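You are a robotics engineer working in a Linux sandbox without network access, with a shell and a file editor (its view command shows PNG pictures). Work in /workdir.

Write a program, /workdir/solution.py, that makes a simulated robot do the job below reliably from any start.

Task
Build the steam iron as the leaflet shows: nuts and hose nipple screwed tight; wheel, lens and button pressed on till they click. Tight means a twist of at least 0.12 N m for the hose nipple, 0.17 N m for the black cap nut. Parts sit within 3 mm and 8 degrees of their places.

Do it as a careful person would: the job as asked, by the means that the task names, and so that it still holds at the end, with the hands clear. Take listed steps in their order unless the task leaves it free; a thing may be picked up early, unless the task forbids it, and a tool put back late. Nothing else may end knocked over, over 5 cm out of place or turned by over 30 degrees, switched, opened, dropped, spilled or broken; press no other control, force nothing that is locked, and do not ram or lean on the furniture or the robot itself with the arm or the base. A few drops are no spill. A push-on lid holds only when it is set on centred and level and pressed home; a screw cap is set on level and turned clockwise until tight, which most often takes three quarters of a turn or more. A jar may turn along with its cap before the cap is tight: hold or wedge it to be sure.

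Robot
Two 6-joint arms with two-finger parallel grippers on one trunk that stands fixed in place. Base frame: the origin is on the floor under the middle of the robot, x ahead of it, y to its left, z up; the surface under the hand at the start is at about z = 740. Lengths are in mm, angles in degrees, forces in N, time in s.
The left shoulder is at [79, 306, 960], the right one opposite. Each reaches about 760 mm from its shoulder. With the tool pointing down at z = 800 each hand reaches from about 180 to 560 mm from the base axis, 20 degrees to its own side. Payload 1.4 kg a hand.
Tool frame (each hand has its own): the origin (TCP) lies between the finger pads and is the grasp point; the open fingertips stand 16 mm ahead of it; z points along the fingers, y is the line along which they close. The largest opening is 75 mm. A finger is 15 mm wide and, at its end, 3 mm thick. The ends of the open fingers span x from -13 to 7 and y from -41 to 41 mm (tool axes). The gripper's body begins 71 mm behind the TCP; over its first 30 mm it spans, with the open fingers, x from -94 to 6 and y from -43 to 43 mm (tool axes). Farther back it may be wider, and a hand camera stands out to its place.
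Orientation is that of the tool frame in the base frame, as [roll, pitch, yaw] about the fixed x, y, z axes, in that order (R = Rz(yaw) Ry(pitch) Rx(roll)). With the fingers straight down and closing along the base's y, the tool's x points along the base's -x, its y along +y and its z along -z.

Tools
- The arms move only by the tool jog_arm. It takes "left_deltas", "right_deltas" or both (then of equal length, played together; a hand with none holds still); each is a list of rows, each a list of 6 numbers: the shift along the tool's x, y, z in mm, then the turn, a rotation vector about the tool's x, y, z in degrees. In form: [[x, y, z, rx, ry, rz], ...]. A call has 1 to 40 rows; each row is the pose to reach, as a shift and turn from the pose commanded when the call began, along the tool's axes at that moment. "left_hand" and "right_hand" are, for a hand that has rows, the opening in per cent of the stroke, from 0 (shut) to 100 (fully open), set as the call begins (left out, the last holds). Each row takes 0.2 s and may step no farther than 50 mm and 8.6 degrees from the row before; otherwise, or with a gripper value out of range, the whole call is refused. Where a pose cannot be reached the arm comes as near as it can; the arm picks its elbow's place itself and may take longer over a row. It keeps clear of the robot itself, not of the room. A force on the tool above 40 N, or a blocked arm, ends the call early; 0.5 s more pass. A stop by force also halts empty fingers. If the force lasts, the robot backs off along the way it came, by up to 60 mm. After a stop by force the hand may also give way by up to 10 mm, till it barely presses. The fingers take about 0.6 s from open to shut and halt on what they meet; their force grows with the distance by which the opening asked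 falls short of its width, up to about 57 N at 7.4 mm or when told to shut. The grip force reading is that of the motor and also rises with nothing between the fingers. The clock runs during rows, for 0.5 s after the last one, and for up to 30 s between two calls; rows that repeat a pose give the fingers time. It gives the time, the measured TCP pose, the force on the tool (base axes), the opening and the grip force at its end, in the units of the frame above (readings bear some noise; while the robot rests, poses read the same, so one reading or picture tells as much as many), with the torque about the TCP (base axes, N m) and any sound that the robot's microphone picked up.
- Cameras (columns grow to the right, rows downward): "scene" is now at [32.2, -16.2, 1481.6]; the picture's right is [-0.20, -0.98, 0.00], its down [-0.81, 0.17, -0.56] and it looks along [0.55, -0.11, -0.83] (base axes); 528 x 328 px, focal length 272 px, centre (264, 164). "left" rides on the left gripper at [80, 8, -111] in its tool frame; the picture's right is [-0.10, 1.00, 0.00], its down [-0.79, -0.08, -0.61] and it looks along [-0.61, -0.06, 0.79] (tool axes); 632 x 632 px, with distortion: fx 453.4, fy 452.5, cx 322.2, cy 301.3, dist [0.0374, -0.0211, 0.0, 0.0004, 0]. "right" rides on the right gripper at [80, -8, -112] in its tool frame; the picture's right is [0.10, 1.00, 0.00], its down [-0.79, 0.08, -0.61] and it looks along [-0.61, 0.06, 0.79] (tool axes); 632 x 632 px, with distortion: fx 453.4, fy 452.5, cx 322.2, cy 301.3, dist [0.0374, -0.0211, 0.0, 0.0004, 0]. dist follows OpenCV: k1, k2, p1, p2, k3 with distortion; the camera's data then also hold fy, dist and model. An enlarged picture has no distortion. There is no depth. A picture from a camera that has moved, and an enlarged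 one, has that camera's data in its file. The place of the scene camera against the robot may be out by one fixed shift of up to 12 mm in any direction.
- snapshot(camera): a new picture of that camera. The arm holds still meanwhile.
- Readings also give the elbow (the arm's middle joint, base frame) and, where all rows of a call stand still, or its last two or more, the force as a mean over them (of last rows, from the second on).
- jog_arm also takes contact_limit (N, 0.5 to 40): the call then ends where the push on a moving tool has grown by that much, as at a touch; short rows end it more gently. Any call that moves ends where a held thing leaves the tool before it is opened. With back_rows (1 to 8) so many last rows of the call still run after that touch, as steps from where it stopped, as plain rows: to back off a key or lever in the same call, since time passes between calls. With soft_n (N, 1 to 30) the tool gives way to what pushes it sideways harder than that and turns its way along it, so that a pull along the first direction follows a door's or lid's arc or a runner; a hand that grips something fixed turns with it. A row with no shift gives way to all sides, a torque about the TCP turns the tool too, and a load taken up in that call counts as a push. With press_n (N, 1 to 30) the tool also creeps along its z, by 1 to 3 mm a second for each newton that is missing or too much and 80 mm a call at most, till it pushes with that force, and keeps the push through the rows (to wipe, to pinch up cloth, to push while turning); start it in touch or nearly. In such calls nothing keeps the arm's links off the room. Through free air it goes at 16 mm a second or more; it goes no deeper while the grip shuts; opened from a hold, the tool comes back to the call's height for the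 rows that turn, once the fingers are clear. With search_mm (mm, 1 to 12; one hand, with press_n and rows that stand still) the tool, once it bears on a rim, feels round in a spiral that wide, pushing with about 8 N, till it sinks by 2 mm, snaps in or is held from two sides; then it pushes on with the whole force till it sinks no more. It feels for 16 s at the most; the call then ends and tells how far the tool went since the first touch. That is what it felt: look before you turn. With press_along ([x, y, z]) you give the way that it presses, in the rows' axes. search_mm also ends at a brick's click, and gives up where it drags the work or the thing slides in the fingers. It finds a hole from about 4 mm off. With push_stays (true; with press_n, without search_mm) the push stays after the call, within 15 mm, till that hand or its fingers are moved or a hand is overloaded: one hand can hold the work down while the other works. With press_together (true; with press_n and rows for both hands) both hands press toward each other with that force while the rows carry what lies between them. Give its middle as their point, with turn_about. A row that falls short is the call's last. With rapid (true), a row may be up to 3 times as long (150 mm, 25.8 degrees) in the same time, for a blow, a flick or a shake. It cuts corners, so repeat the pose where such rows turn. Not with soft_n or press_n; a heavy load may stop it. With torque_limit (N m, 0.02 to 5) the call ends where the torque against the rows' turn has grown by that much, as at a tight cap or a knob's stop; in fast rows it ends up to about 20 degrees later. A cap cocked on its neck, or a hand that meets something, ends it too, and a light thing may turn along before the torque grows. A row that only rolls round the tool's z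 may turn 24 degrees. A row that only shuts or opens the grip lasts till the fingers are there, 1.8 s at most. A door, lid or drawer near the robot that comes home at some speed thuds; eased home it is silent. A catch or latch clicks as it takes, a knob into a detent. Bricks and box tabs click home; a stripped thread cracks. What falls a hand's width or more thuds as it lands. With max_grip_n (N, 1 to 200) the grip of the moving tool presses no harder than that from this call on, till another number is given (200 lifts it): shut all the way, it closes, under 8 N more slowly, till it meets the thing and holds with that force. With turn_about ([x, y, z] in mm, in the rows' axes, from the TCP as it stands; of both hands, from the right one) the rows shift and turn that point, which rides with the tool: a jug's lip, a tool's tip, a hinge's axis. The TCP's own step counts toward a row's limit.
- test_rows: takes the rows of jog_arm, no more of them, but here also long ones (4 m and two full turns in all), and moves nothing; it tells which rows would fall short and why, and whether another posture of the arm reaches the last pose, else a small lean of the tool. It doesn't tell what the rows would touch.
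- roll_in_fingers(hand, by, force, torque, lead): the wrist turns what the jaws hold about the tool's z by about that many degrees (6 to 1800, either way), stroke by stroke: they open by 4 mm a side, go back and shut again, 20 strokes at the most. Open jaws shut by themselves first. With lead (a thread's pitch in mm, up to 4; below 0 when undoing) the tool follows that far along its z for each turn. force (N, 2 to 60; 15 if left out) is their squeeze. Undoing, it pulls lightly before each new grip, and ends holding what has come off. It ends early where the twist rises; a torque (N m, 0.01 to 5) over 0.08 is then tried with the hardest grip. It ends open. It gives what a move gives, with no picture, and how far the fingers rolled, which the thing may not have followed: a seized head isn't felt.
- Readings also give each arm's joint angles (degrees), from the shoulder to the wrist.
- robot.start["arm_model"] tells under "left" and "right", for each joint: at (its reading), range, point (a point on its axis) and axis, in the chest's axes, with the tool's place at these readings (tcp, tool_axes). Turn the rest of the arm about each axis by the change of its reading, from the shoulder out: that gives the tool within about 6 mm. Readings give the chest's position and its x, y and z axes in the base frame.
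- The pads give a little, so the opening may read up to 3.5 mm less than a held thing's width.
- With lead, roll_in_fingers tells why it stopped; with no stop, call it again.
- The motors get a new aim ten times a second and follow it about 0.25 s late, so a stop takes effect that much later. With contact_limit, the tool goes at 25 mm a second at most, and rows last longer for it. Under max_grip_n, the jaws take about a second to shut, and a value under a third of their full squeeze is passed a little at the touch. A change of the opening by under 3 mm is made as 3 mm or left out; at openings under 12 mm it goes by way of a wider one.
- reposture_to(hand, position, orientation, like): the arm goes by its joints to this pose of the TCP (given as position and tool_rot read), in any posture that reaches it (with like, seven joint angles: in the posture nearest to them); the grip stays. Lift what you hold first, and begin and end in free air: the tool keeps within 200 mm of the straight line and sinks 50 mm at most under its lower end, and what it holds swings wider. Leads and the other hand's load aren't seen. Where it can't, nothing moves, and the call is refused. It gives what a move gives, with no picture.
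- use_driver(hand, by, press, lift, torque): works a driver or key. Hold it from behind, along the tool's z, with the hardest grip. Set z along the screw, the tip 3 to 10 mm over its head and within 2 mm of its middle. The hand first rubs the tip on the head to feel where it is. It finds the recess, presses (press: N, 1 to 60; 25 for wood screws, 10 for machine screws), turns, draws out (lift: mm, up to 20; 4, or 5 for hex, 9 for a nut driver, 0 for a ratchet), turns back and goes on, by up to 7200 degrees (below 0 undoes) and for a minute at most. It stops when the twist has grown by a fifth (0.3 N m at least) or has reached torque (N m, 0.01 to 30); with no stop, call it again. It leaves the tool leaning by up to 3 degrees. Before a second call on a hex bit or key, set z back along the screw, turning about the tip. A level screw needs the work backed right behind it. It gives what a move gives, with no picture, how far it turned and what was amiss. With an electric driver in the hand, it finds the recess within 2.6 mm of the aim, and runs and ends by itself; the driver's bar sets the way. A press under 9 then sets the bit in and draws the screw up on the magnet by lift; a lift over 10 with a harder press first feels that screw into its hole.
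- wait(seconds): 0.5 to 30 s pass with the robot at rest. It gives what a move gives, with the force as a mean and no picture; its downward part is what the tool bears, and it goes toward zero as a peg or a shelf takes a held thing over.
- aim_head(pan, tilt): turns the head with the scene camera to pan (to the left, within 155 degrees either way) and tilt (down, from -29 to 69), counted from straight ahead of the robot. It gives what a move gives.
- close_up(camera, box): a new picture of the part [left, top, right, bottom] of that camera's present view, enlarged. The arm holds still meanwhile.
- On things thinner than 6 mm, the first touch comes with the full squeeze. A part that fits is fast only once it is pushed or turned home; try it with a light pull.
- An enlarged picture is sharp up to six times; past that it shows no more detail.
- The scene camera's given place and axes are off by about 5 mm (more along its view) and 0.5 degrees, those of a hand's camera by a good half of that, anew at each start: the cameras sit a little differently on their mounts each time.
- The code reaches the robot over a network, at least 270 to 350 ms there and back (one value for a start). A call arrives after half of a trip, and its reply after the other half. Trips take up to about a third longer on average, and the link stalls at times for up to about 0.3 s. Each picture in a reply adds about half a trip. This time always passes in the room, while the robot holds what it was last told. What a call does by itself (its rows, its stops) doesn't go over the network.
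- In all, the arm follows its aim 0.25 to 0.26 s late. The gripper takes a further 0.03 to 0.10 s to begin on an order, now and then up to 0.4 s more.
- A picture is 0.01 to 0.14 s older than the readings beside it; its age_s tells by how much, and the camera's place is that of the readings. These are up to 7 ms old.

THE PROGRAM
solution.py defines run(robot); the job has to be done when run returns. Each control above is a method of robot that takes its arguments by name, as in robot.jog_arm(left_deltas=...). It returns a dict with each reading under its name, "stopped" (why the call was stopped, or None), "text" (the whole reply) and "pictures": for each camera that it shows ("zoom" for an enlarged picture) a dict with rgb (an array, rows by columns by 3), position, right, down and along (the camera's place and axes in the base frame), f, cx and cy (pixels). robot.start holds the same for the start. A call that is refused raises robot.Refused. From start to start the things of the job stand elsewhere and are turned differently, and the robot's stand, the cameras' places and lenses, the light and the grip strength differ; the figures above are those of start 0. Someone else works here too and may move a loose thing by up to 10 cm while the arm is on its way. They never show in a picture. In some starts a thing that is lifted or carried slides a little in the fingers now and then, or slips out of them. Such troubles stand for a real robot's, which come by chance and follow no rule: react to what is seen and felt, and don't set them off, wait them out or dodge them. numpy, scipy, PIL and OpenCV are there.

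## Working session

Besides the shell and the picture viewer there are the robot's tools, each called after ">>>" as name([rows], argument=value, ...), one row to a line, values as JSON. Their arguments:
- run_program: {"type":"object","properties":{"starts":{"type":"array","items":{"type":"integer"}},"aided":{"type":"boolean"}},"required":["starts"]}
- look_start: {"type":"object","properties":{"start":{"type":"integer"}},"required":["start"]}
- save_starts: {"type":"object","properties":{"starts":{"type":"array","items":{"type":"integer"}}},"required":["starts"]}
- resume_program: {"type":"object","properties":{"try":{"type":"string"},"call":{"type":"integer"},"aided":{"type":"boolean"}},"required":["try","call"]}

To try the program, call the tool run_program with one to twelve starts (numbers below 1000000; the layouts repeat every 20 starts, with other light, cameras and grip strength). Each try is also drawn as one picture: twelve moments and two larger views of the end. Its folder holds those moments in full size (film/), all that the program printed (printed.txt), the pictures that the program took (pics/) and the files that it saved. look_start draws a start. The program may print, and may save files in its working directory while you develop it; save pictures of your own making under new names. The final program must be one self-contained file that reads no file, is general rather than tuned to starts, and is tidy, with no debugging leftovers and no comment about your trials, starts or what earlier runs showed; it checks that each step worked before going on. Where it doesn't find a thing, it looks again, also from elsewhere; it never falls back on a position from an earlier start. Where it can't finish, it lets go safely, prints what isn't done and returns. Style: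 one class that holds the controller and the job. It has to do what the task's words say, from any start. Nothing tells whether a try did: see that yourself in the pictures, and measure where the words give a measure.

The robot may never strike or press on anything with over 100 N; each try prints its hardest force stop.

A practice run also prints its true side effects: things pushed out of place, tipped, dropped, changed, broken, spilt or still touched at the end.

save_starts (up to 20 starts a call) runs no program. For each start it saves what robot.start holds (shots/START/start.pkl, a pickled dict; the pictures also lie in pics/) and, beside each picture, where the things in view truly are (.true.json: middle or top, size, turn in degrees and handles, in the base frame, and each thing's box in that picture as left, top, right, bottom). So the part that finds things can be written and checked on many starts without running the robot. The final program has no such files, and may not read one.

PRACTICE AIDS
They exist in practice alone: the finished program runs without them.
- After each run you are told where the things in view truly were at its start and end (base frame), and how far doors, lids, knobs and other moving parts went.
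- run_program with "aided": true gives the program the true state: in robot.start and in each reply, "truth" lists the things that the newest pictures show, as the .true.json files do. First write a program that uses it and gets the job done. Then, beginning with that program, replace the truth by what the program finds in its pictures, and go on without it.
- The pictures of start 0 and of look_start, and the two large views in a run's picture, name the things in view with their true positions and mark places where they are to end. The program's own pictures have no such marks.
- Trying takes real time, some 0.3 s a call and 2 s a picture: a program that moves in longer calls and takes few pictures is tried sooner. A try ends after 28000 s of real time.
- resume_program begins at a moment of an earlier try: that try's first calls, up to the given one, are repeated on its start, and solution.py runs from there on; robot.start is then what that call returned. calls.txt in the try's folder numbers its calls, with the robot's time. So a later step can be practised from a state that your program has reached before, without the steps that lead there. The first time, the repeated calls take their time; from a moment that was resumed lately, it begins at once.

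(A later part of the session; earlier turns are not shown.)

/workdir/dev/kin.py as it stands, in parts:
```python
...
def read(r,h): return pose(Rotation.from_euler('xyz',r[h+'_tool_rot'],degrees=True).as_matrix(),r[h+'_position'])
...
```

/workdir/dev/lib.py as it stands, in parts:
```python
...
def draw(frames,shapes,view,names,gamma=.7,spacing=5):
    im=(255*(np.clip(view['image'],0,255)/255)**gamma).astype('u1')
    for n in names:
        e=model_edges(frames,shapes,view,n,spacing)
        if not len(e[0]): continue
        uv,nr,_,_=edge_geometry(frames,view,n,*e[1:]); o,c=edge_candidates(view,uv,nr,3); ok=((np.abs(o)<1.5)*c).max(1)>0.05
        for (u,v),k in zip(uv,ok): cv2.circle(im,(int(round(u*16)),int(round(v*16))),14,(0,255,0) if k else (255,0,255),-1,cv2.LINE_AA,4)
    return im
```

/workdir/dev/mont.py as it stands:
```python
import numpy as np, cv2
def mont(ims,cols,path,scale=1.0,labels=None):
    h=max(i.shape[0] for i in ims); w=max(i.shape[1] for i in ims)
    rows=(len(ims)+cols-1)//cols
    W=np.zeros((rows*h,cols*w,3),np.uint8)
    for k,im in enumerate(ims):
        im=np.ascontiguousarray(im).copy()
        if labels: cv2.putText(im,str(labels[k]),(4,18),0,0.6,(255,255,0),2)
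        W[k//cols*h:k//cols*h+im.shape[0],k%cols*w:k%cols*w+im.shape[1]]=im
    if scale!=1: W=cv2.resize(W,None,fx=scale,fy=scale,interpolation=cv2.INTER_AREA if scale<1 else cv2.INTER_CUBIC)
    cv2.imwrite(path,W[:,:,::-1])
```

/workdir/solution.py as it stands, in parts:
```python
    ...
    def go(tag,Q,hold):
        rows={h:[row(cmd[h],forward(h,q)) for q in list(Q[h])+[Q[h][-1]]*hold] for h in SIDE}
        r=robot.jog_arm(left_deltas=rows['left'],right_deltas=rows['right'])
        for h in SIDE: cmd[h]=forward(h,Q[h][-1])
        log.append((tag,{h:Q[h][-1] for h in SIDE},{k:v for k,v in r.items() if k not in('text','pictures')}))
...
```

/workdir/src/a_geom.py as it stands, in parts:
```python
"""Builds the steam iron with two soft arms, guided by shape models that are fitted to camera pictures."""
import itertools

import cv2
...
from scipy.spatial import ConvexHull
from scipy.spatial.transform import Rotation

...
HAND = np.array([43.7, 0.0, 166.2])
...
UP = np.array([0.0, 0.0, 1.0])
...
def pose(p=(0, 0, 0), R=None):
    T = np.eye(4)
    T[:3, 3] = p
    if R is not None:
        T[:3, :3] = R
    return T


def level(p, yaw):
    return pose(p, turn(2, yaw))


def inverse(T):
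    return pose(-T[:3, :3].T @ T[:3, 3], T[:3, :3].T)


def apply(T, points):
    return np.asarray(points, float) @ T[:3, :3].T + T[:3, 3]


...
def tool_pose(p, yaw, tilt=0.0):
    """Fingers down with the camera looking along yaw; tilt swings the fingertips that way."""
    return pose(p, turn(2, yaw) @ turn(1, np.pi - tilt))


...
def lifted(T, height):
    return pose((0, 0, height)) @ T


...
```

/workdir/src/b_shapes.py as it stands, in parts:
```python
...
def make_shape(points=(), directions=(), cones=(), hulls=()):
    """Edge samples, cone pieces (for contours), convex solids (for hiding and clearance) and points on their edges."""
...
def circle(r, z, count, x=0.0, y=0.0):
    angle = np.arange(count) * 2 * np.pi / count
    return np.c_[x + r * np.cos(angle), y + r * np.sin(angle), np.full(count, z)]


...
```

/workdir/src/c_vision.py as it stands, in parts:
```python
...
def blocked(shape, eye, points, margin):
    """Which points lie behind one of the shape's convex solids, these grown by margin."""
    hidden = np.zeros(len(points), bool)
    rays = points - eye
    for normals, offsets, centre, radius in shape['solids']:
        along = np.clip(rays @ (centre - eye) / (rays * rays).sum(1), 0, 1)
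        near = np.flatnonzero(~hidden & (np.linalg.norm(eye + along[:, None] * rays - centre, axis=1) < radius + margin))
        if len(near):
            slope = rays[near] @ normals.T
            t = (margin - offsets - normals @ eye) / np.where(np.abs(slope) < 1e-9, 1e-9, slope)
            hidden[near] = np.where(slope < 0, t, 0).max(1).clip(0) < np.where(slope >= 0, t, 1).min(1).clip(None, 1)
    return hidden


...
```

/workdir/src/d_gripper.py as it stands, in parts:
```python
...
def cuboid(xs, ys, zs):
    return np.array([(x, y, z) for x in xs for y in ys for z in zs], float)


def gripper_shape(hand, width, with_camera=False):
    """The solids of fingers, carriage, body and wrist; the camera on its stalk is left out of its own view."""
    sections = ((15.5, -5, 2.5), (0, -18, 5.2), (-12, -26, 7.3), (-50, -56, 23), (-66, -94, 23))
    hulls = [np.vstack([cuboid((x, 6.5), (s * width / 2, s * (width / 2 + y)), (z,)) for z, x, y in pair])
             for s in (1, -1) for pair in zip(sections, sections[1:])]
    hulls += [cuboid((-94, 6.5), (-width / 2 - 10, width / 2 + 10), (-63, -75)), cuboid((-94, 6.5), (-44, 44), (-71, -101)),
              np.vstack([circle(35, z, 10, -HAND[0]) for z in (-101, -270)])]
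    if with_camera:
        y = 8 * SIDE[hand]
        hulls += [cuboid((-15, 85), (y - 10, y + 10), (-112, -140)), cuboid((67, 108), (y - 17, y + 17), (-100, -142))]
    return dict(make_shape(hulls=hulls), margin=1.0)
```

```bash
cd /workdir && python3 - <<'EOF'
p='src/c_vision.py'; s=open(p).read()
s=s.replace('''        if len(near):
            slope = rays[near] @ normals.T''','''        if len(near) and (normals @ eye + offsets).max() > margin:
            slope = rays[near] @ normals.T''')
open(p,'w').write(s)
p='src/d_gripper.py'; s=open(p).read()
i=s.index('def gripper_shape')
s=s[:i]+'''@functools.lru_cache(None)
def gripper_shape(width):
    """The solids of fingers, carriage, body, wrist and camera."""
    sections = ((15.5, -5, 2.5), (0, -18, 5.2), (-12, -26, 7.3), (-50, -56, 23), (-66, -94, 23))
    hulls = [np.vstack([cuboid((x, 6.5), (s * width / 2, s * (width / 2 + y)), (z,)) for z, x, y in pair])
             for s in (1, -1) for pair in zip(sections, sections[1:])]
    hulls += [cuboid((-94, 6.5), (-width / 2 - 10, width / 2 + 10), (-63, -75)), cuboid((-94, 6.5), (-44, 44), (-71, -101)),
              np.vstack([circle(35, z, 10, -HAND[0]) for z in (-101, -270)]),
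              cuboid((-15, 85), (-15, 15), (-114, -140)), cuboid((67, 108), (-23, 23), (-100, -142))]
    return dict(make_shape(hulls=hulls), skin=np.vstack(hulls), margin=1.0)
'''
open(p,'w').write(s)
p='src/a_geom.py'; s=open(p).read()
s=s.replace("import itertools\n","import functools\nimport itertools\n")
open(p,'w').write(s)
EOF
cat > src/g_plan.py <<'EOF'


# ----------------------------------------------------------------------------- the job and the ways to hold its parts

# In the leaflet's order: part, its seat on the soleplate, the height at which its foot meets its guide, how it ends.
STEPS = (
    ('element', (0, 0, SOLE_TOP), PAD_TOP, 'lay'),
    ('plate', (0, 0, PAD_TOP), STUD_TOP, 'slide'),
    ('fuse', (FUSE_X, 0, PAD_TOP), PLATE_TOP, 'lay'),
    ('thermostat', (0, 0, PAD_TOP), PLATE_TOP, 'lay'),
    ('spacer', (-STUD_X, 0, PLATE_TOP), STUD_TOP, 'slide'),
    ('spacer', (STUD_X, 0, PLATE_TOP), STUD_TOP, 'slide'),
    ('cover', (0, 0, SOLE_TOP), STUD_TOP - 33, 'slide'),
    ('wheel', (0, 0, STRIP_TOP + 0.2), PAD_TOP + 45, 'press'),
    ('lens', (LENS_X, 0, STRIP_TOP), SOLE_TOP + 51.4, 'press'),
    ('nipple', (*STUB, SOLE_TOP + 45.8), SOLE_TOP + 54.6, 'screw'),
    ('post', (-STUD_X, 0, STRIP_TOP), STUD_TOP, 'slide'),
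    ('post', (STUD_X, 0, STRIP_TOP), STUD_TOP, 'slide'),
    ('handle', (0, 0, POST_TOP), STUD_TOP, 'slide'),
    ('washer', (-STUD_X, 0, HANDLE_TOP), STUD_TOP, 'slide'),
    ('washer', (STUD_X, 0, HANDLE_TOP), STUD_TOP, 'slide'),
    ('nut', (-STUD_X, 0, HANDLE_TOP + 2.6), STUD_TOP, 'screw'),
    ('nut', (STUD_X, 0, HANDLE_TOP + 2.6), STUD_TOP, 'screw'),
    ('button', (BUTTON_X, 0, HANDLE_TOP), POST_TOP + 28, 'press'),
)

# Where a part is gripped: x, y and the height of the fingertips; the tool's yaws in the part's frame; the width held.
GRIPS = {
    'soleplate': [((x, 0, z), range(0, 360, 20), 5.8) for x in (-STUD_X, STUD_X) for z in (75, 105)],
    'element': [((68, 13, 11), (90,), 16), ((68, -13, 11), (-90,), 16), ((68, 0, 5), (0, 180), 66.6)],
    'plate': [((x, 0, 2), (0, 180), 51.7) for x in (-32, 0, 32)],
    'cover': [((x, 0, 37.5), (0, 180), 37.7) for x in (-25, 0, 25)],
    'handle': [((x, 0, 6), (0, 180), 27.8) for x in (-25, 0, 25)],
    'fuse': [((0, 0, 11), (0,), 11.6)],
    'thermostat': [((0, 0, 10), (0,), 24.9), ((0, 0, 24), (0,), 9)],
    'spacer': [((0, 0, 5), (0,), 16)],
    'wheel': [((0, 0, 4), (0,), 31)],
    'lens': [((0, 0, 3), (0,), 14)],
    'nipple': [((0, 0, 2.5), (0,), 20.2)],
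    'post': [((0, 0, 20), (0,), 16.9)],
    'washer': [((0, 0, -3), (0,), 18.6)],
    'nut': [((0, 0, 5), (0,), 22.4)],
    'button': [((0, 0, 3), (0,), 15.4)],
}
TILTS = (0, -13, 13, 24, 35, 46, 57)
PAD = np.array([0.0, 0.0, 9.0])
ROBOT = make_shape(hulls=[cuboid((100, 172), (-450, 450), (TABLE, 925))])


def kind_of(name):
    return name.split()[0]


@functools.lru_cache(None)
def holds(kind):
    """The tool poses in a part's frame by which it can be held, with their widths and their costs."""
    found = []
    for (spot, yaws, width), tilt in itertools.product(GRIPS[kind], TILTS):
        for yaw in yaws:
            T = tool_pose((0, 0, 0), np.radians(yaw), np.radians(tilt)) @ pose(-PAD)
            tip = apply(T, gripper_shape(0)['skin'][:8])[:, 2].min()
            off_middle = abs(spot[0]) / 50 if kind in ('plate', 'cover', 'handle') else 0
            found.append((pose(np.array(spot) - tip * UP) @ T, width, (tilt / 20) ** 2 + off_middle + (width > 60)))
    return [np.array(column) for column in zip(*found)]


def spins(kind):
    """The turns about its axis that leave a part the same."""
    return np.array([level((0, 0, 0), yaw) for yaw in np.radians([0] if kind in LONG else range(0, 360, 15))])


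def solid_world(bodies):
    """Joins (shape, pose) pairs to one shape in their common frame."""
    solids = [(normals @ T[:3, :3].T, offsets - normals @ T[:3, :3].T @ T[:3, 3], apply(T, centre), radius)
              for shape, T in bodies for normals, offsets, centre, radius in shape['solids']]
    return {'skin': np.vstack([apply(T, shape['skin']) for shape, T in bodies]), 'solids': solids}


def distance(solids, points, limit):
    """How far points stay outside of convex solids, up to limit; negative within them."""
    if len(points):
        centres, radii = (np.array([solid[k] for solid in solids]) for k in (2, 3))
        near = cdist(centres, points) < radii[:, None] + limit
        for k in np.flatnonzero(near.any(1)):
            limit = min(limit, (points[near[k]] @ solids[k][0].T + solids[k][1]).max(1).min())
    return limit


def clearance(shape, T, world, limit):
    points, skin = apply(T, shape['skin']), world['skin']
    skin = skin[((skin > points.min(0) - limit) & (skin < points.max(0) + limit)).all(1)]
    return distance(world['solids'], points, distance(shape['solids'], apply(inverse(T), skin), limit))


def crowding(T, width, world, floor):
    """What it costs to have the gripper this near to other things and its body this near to the floor."""
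    shape = gripper_shape(round(width))
    if apply(T, shape['skin'][shape['skin'][:, 2] < -30])[:, 2].min() < floor + 10:
        return np.inf
    room = clearance(shape, T, world, 6.0)
    return np.inf if room < 0.8 else 3 * (1 - room / 6) ** 2


def opening_for(width, room):
    return min(width + 2 * room, 75.0)


@functools.lru_cache(None)
def seatings(index):
    """For a step, by hold and spin: the tool's pose on the soleplate, the cost, and the height of letting go."""
    kind, seat, entry, ending = STEPS[index]
    world = solid_world([(SHAPES['soleplate'], np.eye(4))] + [(SHAPES[step[0]], pose(step[1])) for step in STEPS[:index]])
    grips, widths, _ = holds(kind)
    tools = pose(seat) @ spins(kind) @ grips[:, None]
    costs, drops = np.full(tools.shape[:2], np.inf), np.zeros(tools.shape[:2])
    for k in np.ndindex(costs.shape):
        for drop in (0, 5, 10, 20, 30, 42) if ending == 'slide' else (0,):
            if drop / 12 < costs[k] and drop <= entry - seat[2] - 7:
                cost = drop / 12 + crowding(lifted(tools[k], drop), opening_for(widths[k[0]], 3), world, 0)
                if cost < costs[k]:
                    costs[k], drops[k] = cost, drop
    return tools, costs, drops
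EOF
sed -i 's/^from scipy.spatial.transform/from scipy.spatial.distance import cdist\nfrom scipy.spatial.transform/' src/a_geom.py
sed -i 's/\[a-f\]_/[a-g]_/; s/uv,nr,_,_=edge_geometry(frames,view,n,\*e\[1:\])/uv,nr,_,_=edge_geometry(frames,view,n,*e)/' dev/lib.py
cat > /tmp/w.py <<'EOF'
import sys; sys.path.insert(0,'/workdir/dev')
from lib import *
for i,st in enumerate(STEPS):
    t0=time.time(); tools,costs,drops=seatings(i)
    print(st[0],round(time.time()-t0,2),'feasible per hold',np.isfinite(costs).sum(1),'\n    best',costs.min(1).round(1),'drop',drops[np.arange(len(costs)),costs.argmin(1)])
EOF
python3 /tmp/w.py
```

```text
element 0.04 feasible per hold [1 1 0 0 0 0 0 1 1 0 0 0 0 0 1 0 1 0 0 0 0 0 0 0 0 1 0 0] 
    best [1.1 1.1 inf inf inf inf inf 1.1 1.1 inf inf inf inf inf 0.1 inf 0.1 inf inf inf inf inf inf inf inf 0.1 inf inf] drop [0. 0. 0. 0. 0. 0. 0. 0. 0. 0. 0. 0. 0. 0. 0. 0. 0. 0. 0. 0. 0. 0. 0. 0. 0. 0. 0. 0.]
plate 0.07 feasible per hold [1 1 0 1 1 1 1 1 1 1 1 0 1 0 1 1 0 0 1 1 1 1 0 0 0 0 0 0 1 1 1 0 1 1 1 1 1 1 0 1 0 1] 
    best [4.1 4.1 inf 4.7 4.5 3.5 3.8 2.5 3.5 2.  2.5 inf 1.3 inf 4.1 4.1 inf inf 2.5 2.5 3.4 3.4 inf inf inf inf inf inf 4.1 4.1 4.8 inf 3.5 4.6 2.5 3.8 1.9 3.5 inf 2.5 inf 1.3] drop [42. 42.  0. 42. 42. 42. 42. 30. 42. 20. 30.  0. 10.  0. 42. 42.  0.  0. 30. 30. 30. 30.  0.  0.  0.  0.  0.  0. 42. 42. 42.  0. 42. 42. 30. 42. 20. 42.  0. 30.  0. 10.]
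fuse 0.06 feasible per hold [4 6 0 0 0 4 8] 
    best [0.7 0.7 inf inf inf 0.7 0.7] drop [0. 0. 0. 0. 0. 0. 0.]
thermostat 0.12 feasible per hold [ 0  0  0  0  0  0  0  0  2  0  2  6 10 10] 
    best [inf inf inf inf inf inf inf inf  0. inf  2.  0.  0.  0.] drop [0. 0. 0. 0. 0. 0. 0. 0. 0. 0. 0. 0. 0. 0.]
spacer 0.22 feasible per hold [24 21 24 24 24 24 20] 
    best [3.5 0.1 2.5 2.5 1.7 0.4 0.1] drop [42.  0. 30. 30. 20.  5.  0.]
spacer 0.21 feasible per hold [24 21 24 24 24 24 19] 
    best [3.5 0.1 2.5 2.5 1.7 0.4 0.1] drop [42.  0. 30. 30. 20.  5.  0.]
cover 0.05 feasible per hold [1 1 1 1 1 1 1 1 1 1 1 1 1 0 1 1 1 1 1 1 1 1 1 1 1 1 1 1 1 1 1 1 1 1 1 1 1 1 1 1 0 1] 
    best [1.7 1.7 2.9 1.7 1.7 0.8 1.7 0.  1.7 0.2 0.9 2.5 0.  inf 1.7 1.7 2.5 2.5 0.4 0.4 0.8 0.8 2.8 2.8 3.5 3.5 3.5 3.5 1.7 1.7 1.7 2.9 0.8 1.7 0.  1.7 0.2 1.7 2.5 0.9 inf 0. ] drop [20. 20. 30. 20. 20. 10. 20.  0. 20.  0. 10. 30.  0.  0. 20. 20. 30. 30.  5.  5. 10. 10. 30. 30. 42. 42. 42. 42. 20. 20. 20. 30. 10. 20.  0. 20.  0. 20. 30. 10.  0.  0.]
wheel 0.06 feasible per hold [ 6  6 12 12  6  6  6] 
    best [1.1 0.3 0.3 0.3 0.6 0.3 0.3] drop [0. 0. 0. 0. 0. 0. 0.]
lens 0.0 feasible per hold [0 0 0 0 0 0 0] 
    best [inf inf inf inf inf inf inf] drop [0. 0. 0. 0. 0. 0. 0.]
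nipple 0.05 feasible per hold [13 13 10  7 13 14 15] 
    best [0. 0. 0. 0. 0. 0. 0.] drop [0. 0. 0. 0. 0. 0. 0.]
post 0.07 feasible per hold [24 24 24 24 24 24 24] 
    best [0. 0. 0. 0. 0. 0. 0.] drop [0. 0. 0. 0. 0. 0. 0.]
post 0.06 feasible per hold [24 24 24 24 24 24 24] 
    best [0. 0. 0. 0. 0. 0. 0.] drop [0. 0. 0. 0. 0. 0. 0.]
handle 0.02 feasible per hold [1 1 1 1 1 1 1 1 1 1 1 1 1 1 1 1 1 1 1 1 1 1 1 1 1 1 1 1 1 1 1 1 1 1 1 1 1 1 1 1 1 1] 
    best [0. 0. 0. 0. 0. 0. 0. 0. 0. 0. 0. 0. 0. 0. 0. 0. 0. 0. 0. 0. 0. 0. 0. 0. 0. 0. 0. 0. 0. 0. 0. 0. 0. 0. 0. 0. 0. 0. 0. 0. 0. 0.] drop [0. 0. 0. 0. 0. 0. 0. 0. 0. 0. 0. 0. 0. 0. 0. 0. 0. 0. 0. 0. 0. 0. 0. 0. 0. 0. 0. 0. 0. 0. 0. 0. 0. 0. 0. 0. 0. 0. 0. 0. 0. 0.]
washer 0.11 feasible per hold [24 24 24 24 24 24 24] 
    best [1.1 1.1 1.1 1.1 1.2 1.1 1.1] drop [5. 5. 5. 5. 5. 5. 5.]
washer 0.09 feasible per hold [24 24 24 24 24 24 24] 
    best [1.1 1.1 1.1 1.1 1.1 1.1 1.1] drop [5. 5. 5. 5. 5. 5. 5.]
nut 0.06 feasible per hold [24 24 24 24 24 24 24] 
    best [0.1 0.  0.  0.  0.1 0.  0. ] drop [0. 0. 0. 0. 0. 0. 0.]
nut 0.04 feasible per hold [24 24 24 24 24 24 24] 
    best [0.1 0.  0.  0.  0.1 0.  0. ] drop [0. 0. 0. 0. 0. 0. 0.]
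button 0.0 feasible per hold [0 0 0 0 0 0 0] 
    best [inf inf inf inf inf inf inf] drop [0. 0. 0. 0. 0. 0. 0.]
```

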